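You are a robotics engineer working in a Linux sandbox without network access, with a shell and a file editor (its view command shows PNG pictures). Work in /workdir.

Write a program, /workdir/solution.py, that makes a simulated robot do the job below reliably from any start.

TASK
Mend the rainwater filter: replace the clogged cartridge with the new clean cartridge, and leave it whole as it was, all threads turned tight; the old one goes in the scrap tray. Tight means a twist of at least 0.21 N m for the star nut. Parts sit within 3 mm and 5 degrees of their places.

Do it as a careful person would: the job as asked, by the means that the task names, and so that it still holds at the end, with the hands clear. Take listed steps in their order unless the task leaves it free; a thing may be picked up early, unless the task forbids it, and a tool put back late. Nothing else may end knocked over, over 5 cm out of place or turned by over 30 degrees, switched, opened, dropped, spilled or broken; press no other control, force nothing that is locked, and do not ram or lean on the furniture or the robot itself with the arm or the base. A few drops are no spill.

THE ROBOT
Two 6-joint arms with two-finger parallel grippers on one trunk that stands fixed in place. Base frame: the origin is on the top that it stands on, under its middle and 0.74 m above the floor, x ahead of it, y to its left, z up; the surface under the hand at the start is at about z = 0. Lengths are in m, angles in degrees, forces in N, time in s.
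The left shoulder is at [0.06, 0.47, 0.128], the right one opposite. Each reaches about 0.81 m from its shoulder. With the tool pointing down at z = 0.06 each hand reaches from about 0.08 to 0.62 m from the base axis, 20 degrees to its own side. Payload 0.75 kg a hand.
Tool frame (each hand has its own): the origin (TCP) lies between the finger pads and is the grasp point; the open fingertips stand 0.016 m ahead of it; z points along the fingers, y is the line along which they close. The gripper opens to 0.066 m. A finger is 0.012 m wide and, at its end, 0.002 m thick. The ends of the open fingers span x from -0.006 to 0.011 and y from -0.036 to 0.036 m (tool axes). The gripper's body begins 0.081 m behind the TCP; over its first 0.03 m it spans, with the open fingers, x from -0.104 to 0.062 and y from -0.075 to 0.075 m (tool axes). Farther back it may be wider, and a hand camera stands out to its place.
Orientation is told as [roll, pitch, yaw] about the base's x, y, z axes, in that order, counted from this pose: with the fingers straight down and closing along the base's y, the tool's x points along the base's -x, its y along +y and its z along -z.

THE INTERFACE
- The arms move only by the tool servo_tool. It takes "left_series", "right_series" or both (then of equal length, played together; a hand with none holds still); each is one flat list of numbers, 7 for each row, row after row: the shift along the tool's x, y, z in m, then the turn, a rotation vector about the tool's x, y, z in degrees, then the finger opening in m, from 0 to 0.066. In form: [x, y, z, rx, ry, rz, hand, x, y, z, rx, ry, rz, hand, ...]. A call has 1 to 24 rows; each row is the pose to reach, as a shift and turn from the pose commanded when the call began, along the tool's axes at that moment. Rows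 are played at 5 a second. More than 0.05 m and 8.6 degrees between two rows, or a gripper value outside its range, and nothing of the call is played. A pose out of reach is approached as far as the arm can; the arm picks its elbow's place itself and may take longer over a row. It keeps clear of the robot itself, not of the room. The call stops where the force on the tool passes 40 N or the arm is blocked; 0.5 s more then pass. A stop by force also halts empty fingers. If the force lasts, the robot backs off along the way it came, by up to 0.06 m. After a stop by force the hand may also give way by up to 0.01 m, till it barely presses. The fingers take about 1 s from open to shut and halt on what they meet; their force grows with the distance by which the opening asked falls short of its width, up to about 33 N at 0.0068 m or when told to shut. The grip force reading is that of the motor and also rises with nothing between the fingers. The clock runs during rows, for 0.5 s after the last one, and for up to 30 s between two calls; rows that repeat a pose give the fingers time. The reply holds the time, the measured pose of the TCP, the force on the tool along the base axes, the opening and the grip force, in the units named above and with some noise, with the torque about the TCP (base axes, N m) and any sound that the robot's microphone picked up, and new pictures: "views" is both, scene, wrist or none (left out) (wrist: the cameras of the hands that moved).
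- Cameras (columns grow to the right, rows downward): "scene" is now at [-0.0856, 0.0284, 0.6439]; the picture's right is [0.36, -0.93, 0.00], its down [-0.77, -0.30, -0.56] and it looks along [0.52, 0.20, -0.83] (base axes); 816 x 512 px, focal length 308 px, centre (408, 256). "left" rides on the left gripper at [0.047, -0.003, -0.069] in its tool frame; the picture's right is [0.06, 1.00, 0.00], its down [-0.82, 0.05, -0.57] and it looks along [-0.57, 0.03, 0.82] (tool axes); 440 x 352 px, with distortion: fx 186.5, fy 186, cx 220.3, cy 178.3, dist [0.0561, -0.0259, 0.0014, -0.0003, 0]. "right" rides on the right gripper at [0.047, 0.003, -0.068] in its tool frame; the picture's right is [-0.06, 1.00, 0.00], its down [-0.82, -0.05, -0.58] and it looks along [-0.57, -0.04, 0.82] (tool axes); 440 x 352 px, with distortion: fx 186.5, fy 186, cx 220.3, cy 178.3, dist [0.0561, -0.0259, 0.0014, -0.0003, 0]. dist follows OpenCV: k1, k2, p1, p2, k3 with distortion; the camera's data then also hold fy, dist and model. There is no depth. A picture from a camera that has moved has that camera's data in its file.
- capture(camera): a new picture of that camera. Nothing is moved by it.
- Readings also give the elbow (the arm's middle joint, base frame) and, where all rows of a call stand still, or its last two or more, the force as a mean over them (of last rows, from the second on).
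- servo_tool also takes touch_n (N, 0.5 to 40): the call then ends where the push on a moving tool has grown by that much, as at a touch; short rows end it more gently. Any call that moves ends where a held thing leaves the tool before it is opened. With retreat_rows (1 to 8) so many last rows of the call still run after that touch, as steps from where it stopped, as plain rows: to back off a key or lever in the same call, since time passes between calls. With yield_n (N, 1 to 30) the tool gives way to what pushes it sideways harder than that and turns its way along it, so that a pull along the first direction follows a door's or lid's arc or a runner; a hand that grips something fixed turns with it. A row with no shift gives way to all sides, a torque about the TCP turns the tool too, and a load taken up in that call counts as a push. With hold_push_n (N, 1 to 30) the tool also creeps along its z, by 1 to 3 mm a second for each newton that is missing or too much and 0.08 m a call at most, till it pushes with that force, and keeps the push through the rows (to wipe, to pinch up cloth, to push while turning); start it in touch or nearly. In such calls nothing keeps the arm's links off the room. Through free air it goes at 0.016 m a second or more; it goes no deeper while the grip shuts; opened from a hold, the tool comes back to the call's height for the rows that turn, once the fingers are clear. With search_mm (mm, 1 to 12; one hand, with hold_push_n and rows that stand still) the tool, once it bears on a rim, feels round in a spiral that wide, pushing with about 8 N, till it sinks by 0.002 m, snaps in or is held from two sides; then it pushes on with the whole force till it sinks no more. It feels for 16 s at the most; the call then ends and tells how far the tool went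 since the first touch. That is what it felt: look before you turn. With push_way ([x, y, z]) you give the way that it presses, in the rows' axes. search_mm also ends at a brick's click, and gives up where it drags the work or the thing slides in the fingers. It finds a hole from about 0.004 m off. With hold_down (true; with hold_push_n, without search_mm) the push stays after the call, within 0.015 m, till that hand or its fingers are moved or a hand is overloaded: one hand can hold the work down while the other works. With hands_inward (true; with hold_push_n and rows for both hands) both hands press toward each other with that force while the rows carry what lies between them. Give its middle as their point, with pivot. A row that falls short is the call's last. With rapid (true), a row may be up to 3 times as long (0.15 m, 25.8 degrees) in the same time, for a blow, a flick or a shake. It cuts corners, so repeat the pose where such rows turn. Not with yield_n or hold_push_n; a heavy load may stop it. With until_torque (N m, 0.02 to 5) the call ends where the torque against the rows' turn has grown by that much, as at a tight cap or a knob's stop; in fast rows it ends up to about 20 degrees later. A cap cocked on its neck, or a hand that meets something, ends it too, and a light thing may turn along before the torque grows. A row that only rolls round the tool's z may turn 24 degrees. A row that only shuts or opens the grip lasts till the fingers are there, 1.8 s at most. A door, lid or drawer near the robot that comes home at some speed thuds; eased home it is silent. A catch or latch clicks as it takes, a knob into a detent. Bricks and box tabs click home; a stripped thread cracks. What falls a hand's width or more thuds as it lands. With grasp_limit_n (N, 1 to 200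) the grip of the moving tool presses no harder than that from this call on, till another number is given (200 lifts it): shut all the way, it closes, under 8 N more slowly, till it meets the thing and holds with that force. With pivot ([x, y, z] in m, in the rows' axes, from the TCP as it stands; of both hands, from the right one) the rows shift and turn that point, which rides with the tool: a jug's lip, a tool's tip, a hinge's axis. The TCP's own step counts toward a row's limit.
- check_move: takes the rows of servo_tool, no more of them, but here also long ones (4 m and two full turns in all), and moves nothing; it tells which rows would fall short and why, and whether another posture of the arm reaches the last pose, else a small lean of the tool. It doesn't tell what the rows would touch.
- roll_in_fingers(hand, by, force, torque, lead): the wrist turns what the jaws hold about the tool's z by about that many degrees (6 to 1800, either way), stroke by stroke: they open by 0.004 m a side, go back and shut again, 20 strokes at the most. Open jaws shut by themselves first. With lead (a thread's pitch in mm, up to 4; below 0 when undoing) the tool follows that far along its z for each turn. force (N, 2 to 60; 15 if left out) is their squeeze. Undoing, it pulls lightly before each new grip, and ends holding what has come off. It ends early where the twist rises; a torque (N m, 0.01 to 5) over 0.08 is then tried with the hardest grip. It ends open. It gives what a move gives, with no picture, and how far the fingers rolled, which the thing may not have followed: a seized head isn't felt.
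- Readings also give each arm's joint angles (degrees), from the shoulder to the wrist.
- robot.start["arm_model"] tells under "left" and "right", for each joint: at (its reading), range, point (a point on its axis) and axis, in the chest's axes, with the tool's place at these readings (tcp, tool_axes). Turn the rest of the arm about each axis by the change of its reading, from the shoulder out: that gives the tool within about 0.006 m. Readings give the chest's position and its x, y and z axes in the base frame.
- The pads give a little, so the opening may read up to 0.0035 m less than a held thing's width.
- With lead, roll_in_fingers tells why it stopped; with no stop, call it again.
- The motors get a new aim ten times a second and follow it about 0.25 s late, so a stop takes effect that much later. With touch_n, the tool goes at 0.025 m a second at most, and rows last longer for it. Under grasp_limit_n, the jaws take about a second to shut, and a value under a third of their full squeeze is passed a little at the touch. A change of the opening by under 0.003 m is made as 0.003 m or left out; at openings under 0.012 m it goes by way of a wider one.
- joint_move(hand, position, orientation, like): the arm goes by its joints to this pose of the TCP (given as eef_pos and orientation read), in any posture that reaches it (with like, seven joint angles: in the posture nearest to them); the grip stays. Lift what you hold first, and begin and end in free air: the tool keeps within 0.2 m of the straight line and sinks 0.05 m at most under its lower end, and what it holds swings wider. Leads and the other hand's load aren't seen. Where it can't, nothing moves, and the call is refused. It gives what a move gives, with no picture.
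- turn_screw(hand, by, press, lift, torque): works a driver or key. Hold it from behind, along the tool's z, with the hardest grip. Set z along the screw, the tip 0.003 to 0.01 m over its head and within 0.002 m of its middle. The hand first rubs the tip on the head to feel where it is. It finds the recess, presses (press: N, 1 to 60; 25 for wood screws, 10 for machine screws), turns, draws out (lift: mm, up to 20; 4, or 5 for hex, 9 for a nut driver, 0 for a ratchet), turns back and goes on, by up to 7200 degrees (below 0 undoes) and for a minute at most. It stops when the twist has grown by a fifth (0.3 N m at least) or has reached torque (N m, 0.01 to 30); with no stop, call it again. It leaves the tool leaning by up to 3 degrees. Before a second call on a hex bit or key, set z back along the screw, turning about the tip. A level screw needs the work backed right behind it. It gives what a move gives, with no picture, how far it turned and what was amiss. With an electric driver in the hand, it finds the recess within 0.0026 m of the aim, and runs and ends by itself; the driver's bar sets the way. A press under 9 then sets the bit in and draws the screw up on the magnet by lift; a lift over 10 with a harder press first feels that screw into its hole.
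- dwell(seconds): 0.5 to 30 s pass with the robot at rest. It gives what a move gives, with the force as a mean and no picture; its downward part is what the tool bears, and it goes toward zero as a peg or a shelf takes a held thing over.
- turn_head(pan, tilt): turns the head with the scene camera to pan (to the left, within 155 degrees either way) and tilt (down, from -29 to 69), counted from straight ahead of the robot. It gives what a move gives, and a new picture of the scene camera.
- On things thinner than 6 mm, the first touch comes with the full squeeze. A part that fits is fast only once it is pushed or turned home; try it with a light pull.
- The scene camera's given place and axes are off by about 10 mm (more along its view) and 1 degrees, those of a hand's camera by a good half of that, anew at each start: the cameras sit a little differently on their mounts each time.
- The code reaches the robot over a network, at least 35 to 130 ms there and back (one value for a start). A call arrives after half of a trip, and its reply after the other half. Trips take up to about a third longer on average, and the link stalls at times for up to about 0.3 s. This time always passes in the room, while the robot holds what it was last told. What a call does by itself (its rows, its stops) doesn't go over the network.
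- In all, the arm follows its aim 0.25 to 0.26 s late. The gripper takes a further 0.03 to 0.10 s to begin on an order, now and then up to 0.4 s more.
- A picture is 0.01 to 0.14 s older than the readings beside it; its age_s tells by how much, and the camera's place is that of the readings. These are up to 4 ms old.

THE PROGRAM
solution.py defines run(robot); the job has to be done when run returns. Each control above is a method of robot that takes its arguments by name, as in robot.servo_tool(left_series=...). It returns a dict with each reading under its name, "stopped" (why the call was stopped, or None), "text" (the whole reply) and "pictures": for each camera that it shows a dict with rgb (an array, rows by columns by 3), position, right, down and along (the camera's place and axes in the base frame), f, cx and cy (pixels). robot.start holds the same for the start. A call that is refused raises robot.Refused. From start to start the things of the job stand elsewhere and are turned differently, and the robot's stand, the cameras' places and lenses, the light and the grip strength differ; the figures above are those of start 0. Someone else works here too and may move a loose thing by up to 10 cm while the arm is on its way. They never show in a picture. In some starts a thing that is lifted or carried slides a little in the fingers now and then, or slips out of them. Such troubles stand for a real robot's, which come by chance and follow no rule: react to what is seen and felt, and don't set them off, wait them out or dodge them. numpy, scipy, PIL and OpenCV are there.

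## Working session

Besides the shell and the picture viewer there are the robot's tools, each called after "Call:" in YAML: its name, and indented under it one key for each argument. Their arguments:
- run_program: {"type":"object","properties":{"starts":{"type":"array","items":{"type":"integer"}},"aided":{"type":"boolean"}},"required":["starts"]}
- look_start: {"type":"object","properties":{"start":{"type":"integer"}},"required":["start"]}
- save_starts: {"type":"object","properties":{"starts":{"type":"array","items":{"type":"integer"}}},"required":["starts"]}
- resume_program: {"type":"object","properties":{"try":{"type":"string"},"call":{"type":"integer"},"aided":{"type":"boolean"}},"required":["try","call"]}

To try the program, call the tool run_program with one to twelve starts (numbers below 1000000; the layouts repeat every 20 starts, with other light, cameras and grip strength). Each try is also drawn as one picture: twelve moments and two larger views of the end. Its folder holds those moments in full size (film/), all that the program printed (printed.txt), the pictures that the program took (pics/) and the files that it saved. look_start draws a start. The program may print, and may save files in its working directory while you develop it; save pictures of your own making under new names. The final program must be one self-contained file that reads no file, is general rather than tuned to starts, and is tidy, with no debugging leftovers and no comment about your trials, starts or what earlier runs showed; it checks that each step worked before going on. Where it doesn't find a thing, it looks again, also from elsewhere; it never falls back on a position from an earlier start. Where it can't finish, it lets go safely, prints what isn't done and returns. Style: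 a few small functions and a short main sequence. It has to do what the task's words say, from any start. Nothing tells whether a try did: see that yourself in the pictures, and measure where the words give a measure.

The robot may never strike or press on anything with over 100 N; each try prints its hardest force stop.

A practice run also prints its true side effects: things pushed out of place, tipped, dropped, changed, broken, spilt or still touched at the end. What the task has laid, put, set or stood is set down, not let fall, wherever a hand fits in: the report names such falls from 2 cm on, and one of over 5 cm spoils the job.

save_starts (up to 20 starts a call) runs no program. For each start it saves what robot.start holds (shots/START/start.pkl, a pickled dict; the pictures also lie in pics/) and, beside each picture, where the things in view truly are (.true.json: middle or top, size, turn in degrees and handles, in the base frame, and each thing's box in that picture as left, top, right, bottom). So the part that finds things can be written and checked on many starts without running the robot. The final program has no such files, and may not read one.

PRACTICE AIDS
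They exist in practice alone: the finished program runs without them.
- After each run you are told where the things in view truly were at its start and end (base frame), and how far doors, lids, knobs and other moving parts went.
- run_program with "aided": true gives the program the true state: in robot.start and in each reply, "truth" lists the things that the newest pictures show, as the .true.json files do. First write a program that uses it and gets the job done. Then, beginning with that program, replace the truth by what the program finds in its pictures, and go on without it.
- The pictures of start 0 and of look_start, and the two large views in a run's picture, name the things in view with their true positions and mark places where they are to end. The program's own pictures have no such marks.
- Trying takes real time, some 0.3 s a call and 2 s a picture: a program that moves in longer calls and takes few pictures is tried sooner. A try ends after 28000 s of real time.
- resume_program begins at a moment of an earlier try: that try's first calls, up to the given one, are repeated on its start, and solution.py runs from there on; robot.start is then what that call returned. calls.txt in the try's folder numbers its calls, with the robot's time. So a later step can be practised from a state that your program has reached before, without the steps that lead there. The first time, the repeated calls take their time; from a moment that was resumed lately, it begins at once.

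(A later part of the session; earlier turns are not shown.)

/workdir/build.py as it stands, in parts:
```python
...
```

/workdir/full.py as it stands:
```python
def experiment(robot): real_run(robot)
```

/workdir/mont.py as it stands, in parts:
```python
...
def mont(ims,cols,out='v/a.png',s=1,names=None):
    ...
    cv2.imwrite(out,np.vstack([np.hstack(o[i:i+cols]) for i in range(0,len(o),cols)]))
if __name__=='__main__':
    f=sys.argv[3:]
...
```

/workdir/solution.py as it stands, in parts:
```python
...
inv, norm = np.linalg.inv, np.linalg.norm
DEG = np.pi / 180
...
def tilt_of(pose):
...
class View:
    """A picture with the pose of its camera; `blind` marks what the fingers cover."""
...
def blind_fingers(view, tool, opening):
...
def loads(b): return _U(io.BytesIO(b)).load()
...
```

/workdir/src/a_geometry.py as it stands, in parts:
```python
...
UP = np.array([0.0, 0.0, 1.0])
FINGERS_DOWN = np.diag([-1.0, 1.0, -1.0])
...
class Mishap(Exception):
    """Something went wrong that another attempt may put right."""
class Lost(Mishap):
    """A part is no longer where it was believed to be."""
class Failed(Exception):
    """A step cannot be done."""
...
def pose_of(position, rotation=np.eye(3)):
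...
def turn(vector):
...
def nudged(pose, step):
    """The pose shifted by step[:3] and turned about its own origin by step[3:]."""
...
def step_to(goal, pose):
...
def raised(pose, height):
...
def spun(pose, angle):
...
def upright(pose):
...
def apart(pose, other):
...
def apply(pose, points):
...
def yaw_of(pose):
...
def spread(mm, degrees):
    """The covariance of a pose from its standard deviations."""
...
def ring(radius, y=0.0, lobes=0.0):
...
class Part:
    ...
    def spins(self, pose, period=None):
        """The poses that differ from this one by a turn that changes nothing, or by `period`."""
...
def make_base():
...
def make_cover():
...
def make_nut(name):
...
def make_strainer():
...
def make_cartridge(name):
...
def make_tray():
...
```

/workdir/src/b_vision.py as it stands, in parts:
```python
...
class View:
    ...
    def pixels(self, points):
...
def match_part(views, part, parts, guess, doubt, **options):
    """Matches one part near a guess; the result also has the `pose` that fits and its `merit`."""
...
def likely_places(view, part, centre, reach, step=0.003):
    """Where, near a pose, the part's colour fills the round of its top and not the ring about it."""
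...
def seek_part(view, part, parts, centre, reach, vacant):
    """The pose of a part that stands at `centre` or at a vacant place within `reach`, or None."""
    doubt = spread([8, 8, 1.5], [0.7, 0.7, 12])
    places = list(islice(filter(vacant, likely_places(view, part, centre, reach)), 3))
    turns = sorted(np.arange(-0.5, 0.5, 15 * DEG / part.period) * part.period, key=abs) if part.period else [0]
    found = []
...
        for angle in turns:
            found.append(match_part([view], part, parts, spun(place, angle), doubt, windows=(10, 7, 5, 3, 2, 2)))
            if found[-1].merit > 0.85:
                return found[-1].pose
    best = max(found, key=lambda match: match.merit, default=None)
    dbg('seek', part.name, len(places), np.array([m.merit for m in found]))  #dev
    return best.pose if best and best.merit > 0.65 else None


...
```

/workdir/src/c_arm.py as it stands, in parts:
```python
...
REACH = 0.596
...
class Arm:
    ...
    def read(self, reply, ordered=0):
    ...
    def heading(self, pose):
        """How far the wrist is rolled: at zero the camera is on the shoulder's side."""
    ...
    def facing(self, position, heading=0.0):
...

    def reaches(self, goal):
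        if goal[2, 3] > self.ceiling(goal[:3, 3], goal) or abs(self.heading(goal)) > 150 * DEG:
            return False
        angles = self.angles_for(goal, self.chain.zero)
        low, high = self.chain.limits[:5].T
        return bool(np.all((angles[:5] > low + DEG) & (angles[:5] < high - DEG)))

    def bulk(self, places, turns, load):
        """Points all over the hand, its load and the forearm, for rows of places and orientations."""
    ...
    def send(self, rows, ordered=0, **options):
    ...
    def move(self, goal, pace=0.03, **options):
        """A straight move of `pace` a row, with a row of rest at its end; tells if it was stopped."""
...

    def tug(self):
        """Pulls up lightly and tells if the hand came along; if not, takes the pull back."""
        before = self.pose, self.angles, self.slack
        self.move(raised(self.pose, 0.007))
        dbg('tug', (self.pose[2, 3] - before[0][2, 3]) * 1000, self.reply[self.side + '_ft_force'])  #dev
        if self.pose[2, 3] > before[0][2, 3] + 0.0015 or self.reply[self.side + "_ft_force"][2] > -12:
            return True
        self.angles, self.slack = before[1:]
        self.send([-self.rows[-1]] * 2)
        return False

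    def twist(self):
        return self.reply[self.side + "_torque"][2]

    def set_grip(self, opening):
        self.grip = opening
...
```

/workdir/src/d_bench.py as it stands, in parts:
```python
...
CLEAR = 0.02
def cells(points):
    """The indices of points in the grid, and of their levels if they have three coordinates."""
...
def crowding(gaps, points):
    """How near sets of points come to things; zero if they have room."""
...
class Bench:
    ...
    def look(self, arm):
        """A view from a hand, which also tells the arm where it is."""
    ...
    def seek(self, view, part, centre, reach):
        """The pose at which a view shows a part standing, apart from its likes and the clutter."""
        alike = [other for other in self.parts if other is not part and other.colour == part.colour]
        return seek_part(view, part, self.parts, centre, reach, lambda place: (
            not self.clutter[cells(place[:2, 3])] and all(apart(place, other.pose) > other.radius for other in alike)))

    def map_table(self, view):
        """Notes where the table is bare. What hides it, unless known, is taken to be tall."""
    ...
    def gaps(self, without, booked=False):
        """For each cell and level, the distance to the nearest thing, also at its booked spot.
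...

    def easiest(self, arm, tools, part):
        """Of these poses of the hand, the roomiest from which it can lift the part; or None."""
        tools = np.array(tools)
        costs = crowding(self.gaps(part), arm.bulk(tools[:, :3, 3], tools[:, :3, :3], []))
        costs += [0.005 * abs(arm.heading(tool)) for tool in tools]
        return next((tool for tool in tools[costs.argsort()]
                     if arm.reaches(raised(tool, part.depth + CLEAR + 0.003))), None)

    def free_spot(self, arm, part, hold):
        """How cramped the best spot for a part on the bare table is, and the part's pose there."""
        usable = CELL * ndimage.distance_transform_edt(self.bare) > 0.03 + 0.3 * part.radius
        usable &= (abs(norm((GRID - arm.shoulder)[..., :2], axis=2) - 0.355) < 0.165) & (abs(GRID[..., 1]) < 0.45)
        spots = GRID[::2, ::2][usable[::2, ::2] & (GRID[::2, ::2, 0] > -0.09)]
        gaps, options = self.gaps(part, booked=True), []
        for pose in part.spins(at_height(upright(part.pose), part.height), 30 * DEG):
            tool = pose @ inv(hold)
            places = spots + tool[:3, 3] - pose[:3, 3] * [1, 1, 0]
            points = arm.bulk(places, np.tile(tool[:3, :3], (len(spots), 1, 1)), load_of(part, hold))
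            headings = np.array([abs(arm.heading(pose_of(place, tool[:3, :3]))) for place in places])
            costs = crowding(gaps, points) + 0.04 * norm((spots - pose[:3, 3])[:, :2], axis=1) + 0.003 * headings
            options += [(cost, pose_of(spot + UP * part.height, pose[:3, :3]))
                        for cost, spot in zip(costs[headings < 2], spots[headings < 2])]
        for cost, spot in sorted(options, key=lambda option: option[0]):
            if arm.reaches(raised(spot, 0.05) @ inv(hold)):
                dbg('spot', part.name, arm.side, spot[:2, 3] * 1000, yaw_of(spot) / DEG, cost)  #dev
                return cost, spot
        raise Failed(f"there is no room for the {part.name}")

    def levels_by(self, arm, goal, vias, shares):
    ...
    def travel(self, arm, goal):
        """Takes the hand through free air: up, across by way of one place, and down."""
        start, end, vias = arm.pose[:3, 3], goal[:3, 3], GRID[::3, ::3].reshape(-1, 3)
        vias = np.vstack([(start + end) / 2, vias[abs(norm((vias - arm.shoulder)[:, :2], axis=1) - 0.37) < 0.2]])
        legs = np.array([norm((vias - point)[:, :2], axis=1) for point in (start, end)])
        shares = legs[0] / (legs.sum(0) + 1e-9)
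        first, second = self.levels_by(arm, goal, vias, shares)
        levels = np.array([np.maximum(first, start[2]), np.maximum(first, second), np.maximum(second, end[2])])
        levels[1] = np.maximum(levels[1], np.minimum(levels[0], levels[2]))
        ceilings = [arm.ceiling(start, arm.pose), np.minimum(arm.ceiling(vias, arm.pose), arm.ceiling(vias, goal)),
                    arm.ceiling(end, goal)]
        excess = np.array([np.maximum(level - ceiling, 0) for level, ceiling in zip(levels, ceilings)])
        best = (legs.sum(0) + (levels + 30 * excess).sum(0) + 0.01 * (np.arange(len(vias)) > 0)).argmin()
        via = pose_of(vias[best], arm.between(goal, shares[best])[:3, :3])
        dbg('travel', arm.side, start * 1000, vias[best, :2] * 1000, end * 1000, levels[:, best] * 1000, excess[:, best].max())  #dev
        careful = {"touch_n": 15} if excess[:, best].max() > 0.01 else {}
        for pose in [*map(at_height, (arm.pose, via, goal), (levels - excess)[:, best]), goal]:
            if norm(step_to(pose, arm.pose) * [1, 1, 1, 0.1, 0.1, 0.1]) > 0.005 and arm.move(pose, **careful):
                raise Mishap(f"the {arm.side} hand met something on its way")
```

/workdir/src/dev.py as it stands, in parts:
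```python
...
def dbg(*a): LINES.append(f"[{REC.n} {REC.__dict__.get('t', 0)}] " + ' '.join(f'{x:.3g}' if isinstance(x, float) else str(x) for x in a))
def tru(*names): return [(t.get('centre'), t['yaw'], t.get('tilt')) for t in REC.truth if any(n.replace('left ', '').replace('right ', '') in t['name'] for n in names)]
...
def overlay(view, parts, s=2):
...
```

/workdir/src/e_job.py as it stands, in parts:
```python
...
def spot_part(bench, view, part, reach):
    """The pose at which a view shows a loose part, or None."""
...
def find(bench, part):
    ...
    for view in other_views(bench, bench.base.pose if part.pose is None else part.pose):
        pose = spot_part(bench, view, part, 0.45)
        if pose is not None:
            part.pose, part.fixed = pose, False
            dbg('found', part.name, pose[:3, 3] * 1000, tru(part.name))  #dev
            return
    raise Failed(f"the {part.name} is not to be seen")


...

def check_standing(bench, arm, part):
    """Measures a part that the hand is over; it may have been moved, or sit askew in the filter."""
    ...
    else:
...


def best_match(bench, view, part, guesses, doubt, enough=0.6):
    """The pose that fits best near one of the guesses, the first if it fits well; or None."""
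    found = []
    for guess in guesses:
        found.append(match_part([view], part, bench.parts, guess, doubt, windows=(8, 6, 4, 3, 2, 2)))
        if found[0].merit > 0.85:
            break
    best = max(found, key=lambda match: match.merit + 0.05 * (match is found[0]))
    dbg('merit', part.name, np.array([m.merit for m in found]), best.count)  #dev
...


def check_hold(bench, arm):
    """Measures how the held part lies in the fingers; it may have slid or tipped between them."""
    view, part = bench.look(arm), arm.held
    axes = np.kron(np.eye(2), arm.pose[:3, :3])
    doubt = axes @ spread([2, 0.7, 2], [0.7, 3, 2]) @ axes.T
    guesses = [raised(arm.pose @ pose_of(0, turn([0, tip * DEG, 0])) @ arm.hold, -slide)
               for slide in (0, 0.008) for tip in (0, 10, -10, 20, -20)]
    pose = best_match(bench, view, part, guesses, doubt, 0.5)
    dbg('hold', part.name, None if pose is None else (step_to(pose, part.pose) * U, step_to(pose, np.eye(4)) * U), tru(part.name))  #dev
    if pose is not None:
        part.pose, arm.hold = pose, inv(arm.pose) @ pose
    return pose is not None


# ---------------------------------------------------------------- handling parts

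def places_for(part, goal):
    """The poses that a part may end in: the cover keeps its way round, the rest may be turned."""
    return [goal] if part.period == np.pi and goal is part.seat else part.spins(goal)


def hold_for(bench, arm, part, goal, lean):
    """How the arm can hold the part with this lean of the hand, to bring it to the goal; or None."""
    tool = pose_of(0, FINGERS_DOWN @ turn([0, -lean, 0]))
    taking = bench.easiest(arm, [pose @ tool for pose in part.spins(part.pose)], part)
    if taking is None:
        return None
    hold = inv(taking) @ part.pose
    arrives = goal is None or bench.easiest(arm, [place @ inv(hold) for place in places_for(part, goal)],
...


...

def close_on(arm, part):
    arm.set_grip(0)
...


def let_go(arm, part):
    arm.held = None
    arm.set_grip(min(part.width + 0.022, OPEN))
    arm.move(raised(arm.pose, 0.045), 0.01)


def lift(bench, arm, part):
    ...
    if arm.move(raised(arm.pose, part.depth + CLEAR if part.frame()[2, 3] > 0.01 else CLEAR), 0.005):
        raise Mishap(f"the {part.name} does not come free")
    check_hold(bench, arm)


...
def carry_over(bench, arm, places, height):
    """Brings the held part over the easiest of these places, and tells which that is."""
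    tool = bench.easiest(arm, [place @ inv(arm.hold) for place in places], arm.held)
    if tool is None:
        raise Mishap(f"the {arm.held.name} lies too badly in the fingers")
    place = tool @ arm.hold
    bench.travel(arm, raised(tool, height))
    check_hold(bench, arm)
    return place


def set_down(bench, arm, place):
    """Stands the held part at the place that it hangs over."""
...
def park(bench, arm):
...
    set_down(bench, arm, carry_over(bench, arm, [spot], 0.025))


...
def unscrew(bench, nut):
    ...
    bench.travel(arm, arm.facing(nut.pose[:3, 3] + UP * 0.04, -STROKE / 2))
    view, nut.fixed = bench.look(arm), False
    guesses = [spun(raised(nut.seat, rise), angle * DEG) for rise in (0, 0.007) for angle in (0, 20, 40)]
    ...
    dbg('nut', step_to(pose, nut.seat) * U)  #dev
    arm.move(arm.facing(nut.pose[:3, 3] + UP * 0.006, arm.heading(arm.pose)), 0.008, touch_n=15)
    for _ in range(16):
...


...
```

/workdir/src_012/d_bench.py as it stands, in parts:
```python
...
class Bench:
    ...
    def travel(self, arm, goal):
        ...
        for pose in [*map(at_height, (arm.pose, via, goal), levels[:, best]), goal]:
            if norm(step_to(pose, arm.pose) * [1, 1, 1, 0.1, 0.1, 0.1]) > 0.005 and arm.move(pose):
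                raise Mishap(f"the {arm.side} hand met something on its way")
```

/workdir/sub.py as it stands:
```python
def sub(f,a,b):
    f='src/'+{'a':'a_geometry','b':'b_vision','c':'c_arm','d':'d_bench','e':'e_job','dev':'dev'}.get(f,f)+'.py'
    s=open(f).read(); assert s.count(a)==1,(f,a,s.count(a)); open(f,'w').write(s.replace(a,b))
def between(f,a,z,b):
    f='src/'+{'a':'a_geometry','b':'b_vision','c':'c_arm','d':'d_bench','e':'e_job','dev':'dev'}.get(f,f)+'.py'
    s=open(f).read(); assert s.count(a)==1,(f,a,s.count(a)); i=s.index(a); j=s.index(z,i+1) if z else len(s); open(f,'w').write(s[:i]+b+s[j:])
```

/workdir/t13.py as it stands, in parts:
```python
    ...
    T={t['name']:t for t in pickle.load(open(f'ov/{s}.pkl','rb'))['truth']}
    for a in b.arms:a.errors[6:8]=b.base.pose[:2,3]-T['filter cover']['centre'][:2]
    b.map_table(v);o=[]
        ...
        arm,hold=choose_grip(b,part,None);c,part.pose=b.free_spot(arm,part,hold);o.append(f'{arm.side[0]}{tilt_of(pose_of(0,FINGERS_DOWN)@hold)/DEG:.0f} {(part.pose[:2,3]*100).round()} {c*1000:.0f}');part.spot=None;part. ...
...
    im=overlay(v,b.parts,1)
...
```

```bash
cd /workdir
ls runs/015_start3/pics | sed -n '1,6p'; ls runs/015_start3/pics | wc -l; head -c 600 runs/015_start3/pics/$(ls runs/015_start3/pics | grep json | sed -n 12p); echo; sed -n 5,9p runs/015_start3/calls.txt | cut -c1-150
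python - <<'E'
import re,glob
for f in sorted(glob.glob('/workdir/runs/015_start*/dbg.txt')):
    o=[]
    for l in open(f):
        m=re.match(r'\[(\d+) \S+\] hold (.*?) \(array\(\[(.*?)\]\)',l)
        if m:
            v=[float(x) for x in m[3].split(',')]
            if max(map(abs,v[:3]))>3 or max(map(abs,v[3:5]))>3.5:o.append(f"{m[1]} {m[2][:9]} {[round(x) for x in v[:5]]}")
    print(f.split('/')[-2][4:],o)
E
```

```text
000_left.json
000_left.png
000_right.json
000_right.png
000_scene.json
000_scene.png
158
{"position": [0.1411, -0.2292, 0.3099], "right": [-0.9238, 0.3829, 0.0047], "down": [0.315, 0.7531, 0.5776], "along": [0.2176, 0.5351, -0.8163], "f": 186.5, "cx": 220.3, "cy": 178.3, "fy": 186.0, "dist": [0.0561, -0.0259, 0.0014, -0.0003, 0], "model": "radial", "age_s": 0.118}
5 7.9 s turn_head
6 11.6 s servo_tool
7 13.8 s servo_tool
8 15.2 s servo_tool
9 15.3 s capture
start0 ['187 right nut [0, 0, 1, -1, -8]', '190 right nut [-2, -4, 1, 16, -11]', '192 right nut [2, 3, -4, -7, 5]', '210 cover [0, 0, -4, 0, -1]', '237 strainer [0, 0, -5, 0, 0]', '256 clogged c [0, 5, 3, -11, 0]', '262 clogged c [4, -2, -5, 5, 11]', '348 cover [0, 0, -6, 0, -1]']
start1 ['194 right nut [0, 0, -1, 1, 9]', '268 clogged c [2, 3, 3, -8, 5]', '271 clogged c [3, -2, -4, 6, 9]']
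start14 []
start19 ['218 cover [0, 0, -7, -1, 0]']
start2 []
start3 ['207 cover [0, 0, -6, -2, 0]']
start4 ['110 left nut [0, -2, -3, 16, -10]']
start5 ['197 cover [0, 0, -4, 0, 0]', '246 clogged c [-1, 2, 2, -6, -3]', '251 clogged c [0, -3, -4, 8, 1]']
start6 ['216 cover [0, 0, -5, -1, 0]', '271 clogged c [0, 0, -4, 0, 0]', '357 strainer [0, 0, -6, 0, 0]', '385 cover [0, 0, -3, 1, 0]']
start7 []
start8 []
start9 ['184 right nut [1, 0, -1, 1, 20]', '192 right nut [1, -1, 0, 5, 8]', '256 clogged c [-2, 2, 1, -5, -3]', '262 clogged c [0, -3, -3, 6, 1]', '315 strainer [0, 0, -5, 0, 0]', '471 right nut [0, 0, 1, 1, -8]']
```

```bash
cd /workdir && cat > hs.py <<'E'
"""offline access to the wrist shots of aided runs"""
import solution as S
from solution import *
from mont import mont
import glob,re,os,copy
S.dbg=lambda *a:0
def cases(run,kind):
    d=f'runs/{run}'
    st,log=pickle.load(open(d+'/log.pkl','rb'));shots={n:(p,parts) for n,p,parts in pickle.load(open(d+'/shots.pkl','rb'))}
    states=pickle.load(open(d+'/states.pkl','rb'));b=loads(states[min(states)])[0]
    files={};k=0;pics=sorted(glob.glob(d+'/pics/*.png'))[3:]
    for n,(c,a,o) in enumerate(log,1):
        for cam in o['pictures']: files[n]=(pics[k],cam);k+=1
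    for l in open(d+'/dbg.txt'):
        m=re.match(r'\[(\d+) \S+\] '+kind+r' (left nut|right nut|cover|strainer|clogged cartridge|clean cartridge)',l)
        if not m:continue
        n=int(m[1]);f,cam=files[n];assert cam in f
        pic={**log[n-1][2]['pictures'][cam],'rgb':cv2.imread(f)[...,::-1]};arm=b.arms[cam=='right']
        v=View(pic,shots[n][0]);arm.pose=v.pose@inv(arm.mount)
        op=[o[cam+'_opening'] for c,a,o in log[:n] if cam+'_opening' in o][-1];blind_fingers(v,arm.pose,op)
        P={p.name:p for p in (b.base,b.cover,b.strainer,b.old,b.new,*b.nuts,b.tray)}
        for name,pose,fixed in shots[n][1]:P[name].pose,P[name].fixed=pose,fixed
        part=P[m[2]];T=[o['truth'] for c,a,o in log[:n] if o.get('truth')][-1]
        T=[t for t in T if m[2].split()[-1] in t['name'] and ('cartr' not in m[2] or m[2] in t['name'])]
        T=min(T,key=lambda t:norm(np.array(t['centre'][:2])-part.pose[:2,3]),default=None)
        yield n,b,arm,v,part,T
E
cat > t14.py <<'E'
from hs import *
from collections import defaultdict
import sys
R=defaultdict(list)
for run in sorted(glob.glob('runs/01[25]_start*')):
    run=run[5:];holds={}
    for n,b,arm,v,part,T in cases(run,'hold'):
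        if T is None:continue
        R[run,part.name].append((n,round(tilt_of(part.pose)/DEG),T['tilt']))
for k,v in R.items():
    if any(abs(a-t)>3 or t>3 for n,a,t in v):print(*k,' '.join(f'{n}:{a}/{t}' for n,a,t in v))
E
python t14.py
```

```text
012_start1 right nut 202:0/0 204:0/0 209:0/8 211:1/7
012_start7 clogged cartridge 257:1/0 259:1/0 264:1/5 267:0/2
015_start0 right nut 185:0/1 187:0/1 190:1/9 192:0/11 455:0/1 457:0/1 461:1/2 463:0/1 465:1/0
015_start0 clogged cartridge 256:1/0 258:10/0 262:0/12 265:0/0
015_start1 right nut 192:0/1 194:1/1 197:0/9 199:0/8 481:0/0 483:1/0 486:0/1 488:0/1 497:0/0
015_start1 clogged cartridge 266:1/0 268:1/0 271:1/10 274:0/1
015_start2 right nut 161:1/0 163:4/0
015_start4 left nut 108:0/0 110:0/1 113:0/19 115:0/20
015_start5 clogged cartridge 244:0/0 246:2/1 251:1/7 254:0/0
015_start6 clogged cartridge 258:1/0 260:4/0 271:1/4 273:0/4 293:1/0 295:1/0 299:1/1 302:0/0
015_start9 right nut 184:0/0 186:20/0 190:0/19 192:0/18 441:0/5 443:1/5 446:1/4 448:0/5 452:0/5 459:0/4 461:0/4 465:0/4 471:0/5 475:0/7 477:0/5 491:0/0 493:0/1 496:1/1 498:1/1 503:0/0
015_start9 clogged cartridge 256:1/0 258:6/0 262:1/6 265:0/0
```

```bash
cd /workdir && cat > t15.py <<'E'
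from hs import *
import sys
ims=[];names=[]
for a in sys.argv[2:]:
    run,ns=a.split(':');ns=eval(f'[{ns}]')
    for n,b,arm,v,part,T in cases(run,sys.argv[1]):
        if n in ns:
            v.rgb=(255*(v.rgb/255.)**.6).astype(np.uint8)
            im=overlay(v,[part]+[p for p in b.parts if p is not part],3);c=v.pixels(apply(part.pose,part.corners.mean(0)))*3;x,y=int(c[0]),int(c[1])
            im=cv2.copyMakeBorder(im,200,200,200,200,0);ims.append(im[y+20:y+380,x+20:x+380]);names.append(f'{run[3:]} {n} {T["tilt"]}')
mont(ims,4,names=names)
E
python t15.py hold 015_start0:185,187,256,455 015_start9:184,256,441 015_start1:194,268 015_start6:258 015_start5:246 015_start4:108
```

```text
(no output)
```

View /workdir/v/a.png

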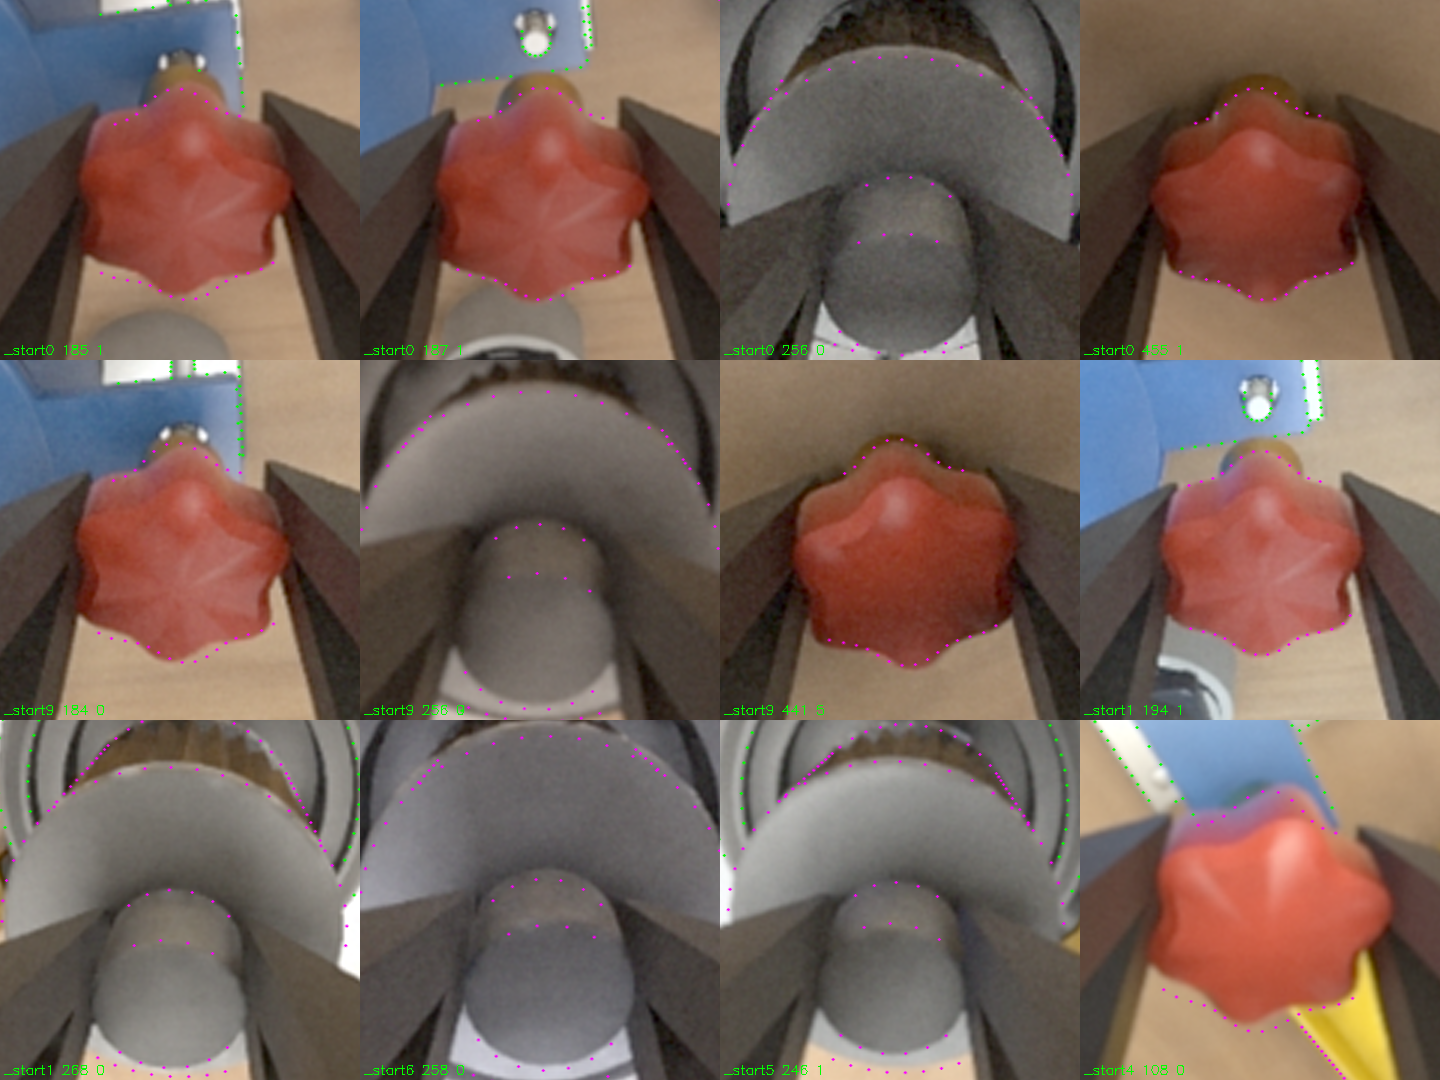

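```bash
cd /workdir && cat > t16.py <<'E'
from hs import *
from collections import defaultdict
import sys
OFF={'nut':.014,'cover':.048,'strainer':.041,'cartridge':.040}
if not os.path.exists('v/holds.pkl'):
    C=[]
    for run in sorted(glob.glob('runs/01[25]_start*')):
        st=pickle.load(open(run+'/log.pkl','rb'))[0];c0=[t for t in st['truth'] if t['name']=='filter cover'][0]['centre']
        for n,b,arm,v,part,T in cases(run[5:],'hold'):
            if T is None or abs(tilt_of(part.pose)/DEG-T['tilt'])>2.5 or T['tilt']>3:continue
            v.smooth=v.smooth.astype(np.float16)
            C.append((run[5:],n,[(p.name,p.pose,p.fixed) for p in b.parts],arm.pose,v.rgb,v.pose,v.blind,v.focal,v.centre,v.dist,part.name,np.array(T['centre'])+np.r_[b.base.pose[:2,3]-c0[:2],0],T['tilt']))
    pickle.dump(C,open('v/holds.pkl','wb'))
C=pickle.load(open('v/holds.pkl','rb'))
P={p.name:p for p in (make_base(),make_cover(),make_strainer(),make_cartridge('clogged cartridge'),make_cartridge('clean cartridge'),make_nut('left nut'),make_nut('right nut'),make_tray())}
def test(fit,show=False):
    R=defaultdict(list)
    for run,n,parts,tool,rgb,pose,blind,f,c,dist,name,centre,tilt in C:
        v=View(dict(rgb=rgb,f=f[0],fy=f[1],cx=c[0],cy=c[1],dist=dist),pose);v.blind=blind
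        for k,p,fx in parts:P[k].pose,P[k].fixed=p,fx
        part=P[name];pose,merit=fit(v,part,[P[k] for k,_,_ in parts],tool)
        e=(apply(pose,-UP*OFF[name.split()[-1]])-centre)*1000
        near=apart(part.pose,P['base'].pose)<.1
        R[name.replace('left ','').replace('right ','')].append((norm(e[:2]) if near else np.nan,abs(e[2]) if near else np.nan,abs(tilt_of(pose)/DEG-tilt),1-merit))
        if show and (R[name.replace('left ','').replace('right ','')][-1][2]>3 or merit<.55 or near and abs(e).max()>3):print('   ',run,n,name,e.round(1),round(tilt_of(pose)/DEG,1),tilt,round(merit,2))
    for k,r in R.items():
        r=np.array(r);print(f'  {k[:9]:9} n={len(r)} xy,z,tilt,1-merit: mean',np.nanmean(r,0).round(2),'max',np.nanmax(r,0).round(2))
def make(mm,deg,ws,pen):
    def fit(v,part,parts,tool):
        axes=np.kron(np.eye(2),tool[:3,:3]);doubt=axes@spread(mm,[deg[0],deg[1],8 if part.period==np.pi/3 else deg[2]])@axes.T
        found=[]
        for slide in (0,.005,.01):
            for a in ((0,20,-20) if part.period==np.pi/3 else (0,)):
                m=match_part([v],part,parts,spun(raised(part.pose,-slide),a*DEG),doubt,windows=ws);m.score=m.merit-pen*slide;found.append(m)
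            if max(m.merit for m in found)>.85:break
        m=max(found,key=lambda m:m.score);return m.pose,m.merit
    return fit
if __name__=='__main__':
    print('belief');test(lambda v,part,parts,tool:(part.pose,1))
    for mm,deg,ws,pen in (([1,.5,1.5],[.3,.7,1],(5,3,2,2),10),([.6,.4,1],[.2,.4,.7],(5,3,2,2),10)):
        print(mm,deg,ws);test(make(mm,deg,ws,pen),True)
E
time python t16.py
```

```text
belief
  nut       n=185 xy,z,tilt,1-merit: mean [1.31 0.78 0.58 0.  ] max [3.38 2.78 2.12 0.  ]
  cover     n=79 xy,z,tilt,1-merit: mean [0.62 0.84 0.4  0.  ] max [1.35 5.35 1.76 0.  ]
  strainer  n=71 xy,z,tilt,1-merit: mean [0.86 0.74 0.46 0.  ] max [2.35 6.18 1.12 0.  ]
  clogged c n=37 xy,z,tilt,1-merit: mean [0.75 0.95 0.67 0.  ] max [1.75 2.28 1.78 0.  ]
  clean car n=49 xy,z,tilt,1-merit: mean [0.49 0.3  0.4  0.  ] max [1.   1.16 1.83 0.  ]
[1, 0.5, 1.5] [0.3, 0.7, 1] (5, 3, 2, 2)
    012_start11 534 right nut [ 3.  -0.5 -0.9] 0.6 3 0.9
    015_start6 711 left nut [ 0.3 -3.  -0.5] 0.1 1 0.97
    015_start6 713 left nut [-0.3 -3.  -0.9] 0.5 1 0.93
  nut       n=185 xy,z,tilt,1-merit: mean [1.31 0.73 0.57 0.04] max [3.7  2.58 2.37 0.39]
  cover     n=79 xy,z,tilt,1-merit: mean [0.51 0.46 0.35 0.02] max [1.24 1.52 1.39 0.27]
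  strainer  n=71 xy,z,tilt,1-merit: mean [0.69 0.43 0.41 0.11] max [1.26 1.27 0.92 0.36]
  clogged c n=37 xy,z,tilt,1-merit: mean [0.7  0.81 0.66 0.22] max [1.38 1.73 1.87 0.39]
  clean car n=49 xy,z,tilt,1-merit: mean [0.44 0.34 0.4  0.18] max [0.79 0.98 1.31 0.43]
[0.6, 0.4, 1] [0.2, 0.4, 0.7] (5, 3, 2, 2)
    012_start11 534 right nut [ 3.  -0.5 -0.9] 0.6 3 0.97
    015_start6 713 left nut [-0.4 -3.  -0.9] 0.5 1 0.93
  nut       n=185 xy,z,tilt,1-merit: mean [1.31 0.74 0.58 0.05] max [3.55 2.72 2.37 0.37]
  cover     n=79 xy,z,tilt,1-merit: mean [0.51 0.46 0.37 0.03] max [1.25 1.54 1.45 0.29]
  strainer  n=71 xy,z,tilt,1-merit: mean [0.7  0.41 0.43 0.11] max [1.2  1.26 0.93 0.36]
  clogged c n=37 xy,z,tilt,1-merit: mean [0.69 0.79 0.67 0.22] max [1.44 2.06 1.81 0.37]
  clean car n=49 xy,z,tilt,1-merit: mean [0.45 0.33 0.4  0.19] max [0.79 1.   1.35 0.43]
real	0m40.951s
user	0m39.618s
sys	0m1.511s
```

```bash
cd /workdir
python - <<'E'
from sub import *
between('c','    def tug(self):','    def twist','''    def tug(self):
        """Pulls up lightly and tells if the hand comes along. Friction may stop the first pull."""
        before = self.pose[2, 3]
        for _ in range(2):
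            slack = self.slack
            stopped = self.move(raised(self.pose, 0.012), 0.003, touch_n=14)
            dbg('tug', (self.pose[2, 3] - before) * 1000, self.reply[self.side + '_ft_force'], stopped)  #dev
            if self.pose[2, 3] > before + 0.002:
                return True
            if not stopped:
                self.send([-self.rows[-1] / 2, -self.rows[-1]])
                self.slack = slack
        return False

''')
sub('c','''    def reaches(self, goal):''','''    def strain(self, goal):
        """How far the arm is stretched beyond where it moves well."""
        return max(0, norm(goal[:3, 3] - 0.2 * goal[:3, 2] - self.shoulder - self.errors[6:9]) - REACH + 0.03)

    def reaches(self, goal):''')
between('d','    def easiest','    def free_spot','''    def easiest(self, arm, tools, part):
        """Of these poses of the hand, the best one to lift the part from, after its cost; or None."""
        tools, lift = np.array(tools), part.depth + CLEAR + 0.003
        costs = crowding(self.gaps(part), arm.bulk(tools[:, :3, 3], tools[:, :3, :3], []))
        costs += [0.005 * abs(arm.heading(tool)) + arm.strain(raised(tool, lift)) for tool in tools]
        return next(((costs[i], tools[i]) for i in costs.argsort() if arm.reaches(raised(tools[i], lift))), None)

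''')
sub('d','''        careful = {"touch_n": 15} if excess[:, best].max() > 0.01 else {}
''','')
sub('d',"arm.move(pose, **careful)","arm.move(pose)")
sub('d','''        return seek_part(view, part, self.parts, centre, reach, lambda place: (
            not self.clutter[cells(place[:2, 3])] and all(apart(place, other.pose) > other.radius for other in alike)))
''','''        return seek_part(view, part, self.parts, centre, reach, lambda place: (
            not self.clutter[cells(place[:2, 3])] and apart(place, self.base.pose) > 0.06
            and all(apart(place, other.pose) > other.radius for other in alike)))
''')
sub('b','''    places = list(islice(filter(vacant, likely_places(view, part, centre, reach)), 3))
''','''    places = [*filter(vacant, [centre]), *islice(filter(vacant, likely_places(view, part, centre, reach)), 3)]
''')
sub('b',"for place in sorted(places, key=lambda place: apart(place, centre) > 0.015):","for place in places:")
between('e','def hold_for','def close_on','''def grip_option(bench, arm, part, goal, lean):
    """The cost and the hold of taking the part with this lean of the hand, or None."""
    tool = pose_of(0, FINGERS_DOWN @ turn([0, -lean, 0]))
    taking = bench.easiest(arm, [pose @ tool for pose in part.spins(part.pose)], part)
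    if taking is None:
        return None
    hold = inv(taking[1]) @ part.pose
    if goal is None:
        leaving = bench.free_spot(arm, part, hold)
    else:
        leaving = bench.easiest(arm, [place @ inv(hold) for place in places_for(part, goal)], part)
    dbg('grip', part.name, arm.side, lean / DEG, taking[0], leaving and leaving[0])  #dev
    return leaving and (taking[0] + leaving[0] + 0.07 * abs(lean), arm, hold)


def choose_grip(bench, part, goal):
    """The arm and its hold on the part, to bring it to the goal or else to a free spot."""
    arms = [bench.arms[bench.nuts.index(part)]] if part in bench.nuts else bench.arms
    options = [grip_option(bench, arm, part, goal, lean * DEG)
               for arm in arms for lean in ((0,) if part.period else (0, 12, 24))]
    if not any(options):
        raise Failed(f"the {part.name} is out of reach")
    return min(filter(None, options), key=lambda option: option[0])[1:]


''')
sub('d','''                dbg('spot', part.name, arm.side, spot[:2, 3] * 1000, yaw_of(spot) / DEG, cost)  #dev
                return cost, spot
        raise Failed(f"there is no room for the {part.name}")
''','''                return cost, spot
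        return None
''')
sub('d','"""How cramped the best spot for a part on the bare table is, and the part\'s pose there."""','"""The best pose for a part on the bare table, after its cost; or None."""')
sub('e','''    tool = bench.easiest(arm, [place @ inv(arm.hold) for place in places], arm.held)
    if tool is None:
        raise Mishap(f"the {arm.held.name} lies too badly in the fingers")
    place = tool @ arm.hold
    bench.travel(arm, raised(tool, height))
''','''    option = bench.easiest(arm, [place @ inv(arm.hold) for place in places], arm.held)
    if option is None:
        raise Mishap(f"the {arm.held.name} lies too badly in the fingers")
    place = option[1] @ arm.hold
    bench.travel(arm, raised(option[1], height))
''')
sub('e','''    spot, arm.held.spot = bench.free_spot(arm, arm.held, arm.hold)[1], None
    set_down(bench, arm, carry_over(bench, arm, [spot], 0.025))
''','''    option, arm.held.spot = bench.free_spot(arm, arm.held, arm.hold), None
    if option is None:
        raise Failed(f"there is no room for the {arm.held.name}")
    set_down(bench, arm, carry_over(bench, arm, [option[1]], 0.025))
''')
between('e','def check_standing','# ---------------------------------------------------------------- handling','''def best_match(bench, view, part, guesses, doubt, enough=0.6):
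    """The pose that fits best near the guesses, or None. The first guess is the likeliest."""
    found = []
    for guess in guesses:
        found += [match_part([view], part, bench.parts, spun(guess, angle * DEG), doubt, windows=(5, 4, 3, 2, 2))
                  for angle in ((0, 20, -20) if part in bench.nuts else (0,))]
        if max(match.merit for match in found) > 0.85:
            break
    best = max(found, key=lambda match: match.merit - norm(step_to(match.pose, guesses[0]) * [8, 8, 8, 0.7, 0.7, 0]))
    dbg('merit', part.name, np.array([m.merit for m in found])[:8], best.merit)  #dev
    return best.pose if best.merit > enough else None


def match_at_seat(bench, view, part, enough=0.6):
    """The pose of a part that is in its place, or hangs askew over it; or None."""
    seat = pose_of(part.seat[:3, 3], upright(part.pose)[:3, :3])
    if part in bench.nuts:
        return best_match(bench, view, part, [raised(seat, rise) for rise in (0, 0.004, 0.008)],
                          spread([0.7, 0.7, 2], [0.3, 0.3, 8]), enough)
    foot = seat @ pose_of(-UP * part.height)
    tips = [angle * DEG * np.r_[way, 0] for angle in (6, 12, 18) for way in ring(1)[::9]]
    guesses = [nudged(foot, np.r_[UP * 0.04 * norm(tip), tip]) @ pose_of(UP * part.height) for tip in tips]
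    return best_match(bench, view, part, [seat, *guesses], spread(1.5, 1.5), enough)


def check_standing(bench, arm, part):
    """Measures a part that the hand is over; it may have been moved, or sit askew in the filter."""
    view = bench.look(arm)
    if apart(part.pose, part.seat) < 0.04:
        pose = match_at_seat(bench, view, part)
    else:
        pose = bench.seek(view, part, upright(part.pose), 0.13)
    dbg('standing', part.name, None if pose is None else (step_to(pose, part.pose) * U, pose[:3, 3] * 1000), tru(part.name))  #dev
    if pose is None:
        raise Lost(f"the {part.name} is not where it was")
    part.pose = pose


def check_hold(bench, arm):
    """Measures how the held part lies in the fingers; it may have slid or tipped between them."""
    view, part = bench.look(arm), arm.held
    axes = np.kron(np.eye(2), arm.pose[:3, :3])
    doubt = axes @ spread([1, 0.5, 1.5], [0.3, 0.7, 8 if part in bench.nuts else 1]) @ axes.T
    guesses = [raised(arm.pose @ pose_of(0, turn([0, tip * DEG, 0])) @ arm.hold, -slide)
               for tip in (0, 8, -8) for slide in (0, 0.005, 0.01)]
    pose = best_match(bench, view, part, guesses, doubt, 0.5)
    dbg('hold', part.name, None if pose is None else (step_to(pose, part.pose) * U, step_to(pose, np.eye(4)) * U), tru(part.name))  #dev
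    if pose is not None:
        part.pose, arm.hold = pose, inv(arm.pose) @ pose
    return pose is not None


''')
sub('e','''        pose = spot_part(bench, view, part, 0.45)
        if pose is not None:
''','''        pose = spot_part(bench, view, part, 0.45)
        if pose is None and part.pose is not None and part.seat is not None and apart(part.pose, part.seat) < 0.04:
            pose = match_at_seat(bench, view, part, 0.7)
        if pose is not None:
''')
sub('e','''        raise Mishap(f"the {part.name} does not come free")
''','''        let_go(arm, part)
        raise Mishap(f"the {part.name} does not come free")
''')
between('e','    view, nut.fixed = bench.look(arm), False','    arm.move(arm.facing(nut.pose[:3, 3] + UP * 0.006','''    nut.fixed = False
    check_standing(bench, arm, nut)
    nut.pose = pose_of([*nut.seat[:2, 3], max(nut.pose[2, 3], nut.seat[2, 3])], upright(nut.pose)[:3, :3])
''')
s=open('t13.py').read()
s=s.replace("    print(s,*o,sep=' | ')","""    for part,goal in ((b.old,raised(b.tray.pose,.083)),(b.new,b.new.seat),(b.strainer,b.strainer.seat),(b.cover,b.cover.seat)):
        arm,hold=choose_grip(b,part,goal);t=(part.pose if part is b.old else part.seat)
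        o.append(f'{arm.side[0]}{tilt_of(pose_of(0,FINGERS_DOWN)@hold)/DEG:.0f} {b.easiest(arm,[p@inv(hold) for p in part.spins(t)],part)[0]*1000:.0f}')
        if part is b.old:part.pose=goal
    print(s,*o,sep=' | ')""")
open('t13.py','w').write(s)
E
./build.py full.py && time python t13.py
```

```text
0 | l0 [20. 32.] 12 | r0 [ 18. -24.] 9 | l0 [10. 18.] 9 | l0 [46. 18.] 10 | l0 17 | r0 33 | l0 2 | l0 23
1 | l0 [40.  8.] 8 | r0 [ 20. -32.] 17 | r0 [  2. -20.] 12 | l12 [ 8. 16.] 10 | l0 19 | r0 13 | l0 17 | r0 20
2 | l0 [40. 40.] 12 | r0 [ 20. -18.] 8 | l0 [ 8. 20.] 9 | l0 [46. 26.] 11 | l0 18 | r24 53 | l0 2 | l0 16
3 | l0 [20. 26.] 10 | r0 [  2. -28.] 31 | r0 [ -6. -18.] 12 | l12 [10. 14.] 10 | l12 32 | r0 14 | l12 20 | r0 12
4 | l0 [40. 14.] 7 | r0 [ 20. -32.] 19 | r0 [ 10. -18.] 10 | r0 [ -4. -28.] 16 | l0 24 | r0 18 | r0 1 | r0 33
5 | l0 [34. 24.] 10 | r0 [ -8. -18.] 33 | r0 [  4. -24.] 11 | l0 [34.  8.] 8 | l0 14 | r0 14 | l0 3 | r0 9
6 | l0 [30.  8.] 7 | r0 [  6. -28.] 30 | r0 [  0. -18.] 16 | r0 [ -8. -30.] 27 | l12 28 | r0 14 | r0 1 | r0 15
7 | l0 [20. 18.] 9 | r0 [ 24. -34.] 9 | r0 [ 16. -16.] 9 | r0 [18.  2.] 8 | l24 27 | r0 18 | r0 1 | r0 8
8 | l0 [44. 12.] 7 | r0 [  0. -20.] 15 | r0 [ 22. -28.] 10 | r0 [16.  0.] 8 | l24 37 | r0 13 | r0 1 | r0 8
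9 | l0 [30. 10.] 6 | r0 [ 22. -32.] 17 | r0 [  0. -18.] 9 | r0 [ 12. -28.] 15 | l12 32 | r0 19 | r0 0 | r0 15
10 | l0 [34. 18.] 7 | r0 [ 26. -42.] 27 | r0 [  6. -18.] 9 | r0 [ 18. -30.] 12 | l0 14 | r0 19 | r0 0 | r0 10
11 | l0 [20. 32.] 13 | r0 [ 14. -14.] 9 | l0 [10. 18.] 8 | l0 [54. 32.] 15 | l0 20 | r24 27 | l0 1 | l0 8
12 | l0 [52. 28.] 14 | r0 [ 20. -20.] 8 | l0 [10. 18.] 8 | l0 [20. 30.] 12 | l0 17 | r12 53 | l0 4 | l0 13
13 | l0 [42. 34.] 13 | r0 [  6. -20.] 9 | l0 [ 6. 20.] 9 | l0 [38. 12.] 9 | l0 14 | r0 17 | l0 3 | l0 8
14 | l0 [34. 10.] 7 | r0 [ -4. -28.] 37 | r0 [  2. -18.] 17 | r0 [ 12. -28.] 32 | l12 31 | r0 14 | r0 0 | r0 12
15 | l0 [40. 20.] 8 | r0 [ 12. -28.] 18 | r0 [ 28. -28.] 13 | r0 [  4. -18.] 12 | l0 24 | r0 17 | r0 1 | r0 26
16 | l0 [26. 30.] 11 | r0 [  2. -28.] 32 | r0 [ -6. -18.] 15 | l0 [30. 18.] 10 | l0 15 | r0 14 | l0 4 | r0 12
17 | l0 [16. 24.] 8 | r0 [  4. -28.] 33 | r0 [ -4. -18.] 14 | r0 [ 18. -30.] 14 | l0 15 | r0 16 | r0 0 | r0 10
18 | l0 [26. 28.] 11 | r0 [ 18. -30.] 18 | r0 [  4. -22.] 10 | l0 [30. 14.] 10 | l0 20 | r0 19 | l0 4 | r0 17
19 | l0 [22. 28.] 12 | r0 [  6. -28.] 55 | r0 [ -6. -22.] 11 | l12 [26. 14.] 10 | l12 28 | r0 15 | l12 13 | r0 11
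real	2m31.297s
user	2m31.426s
sys	0m4.095s
```

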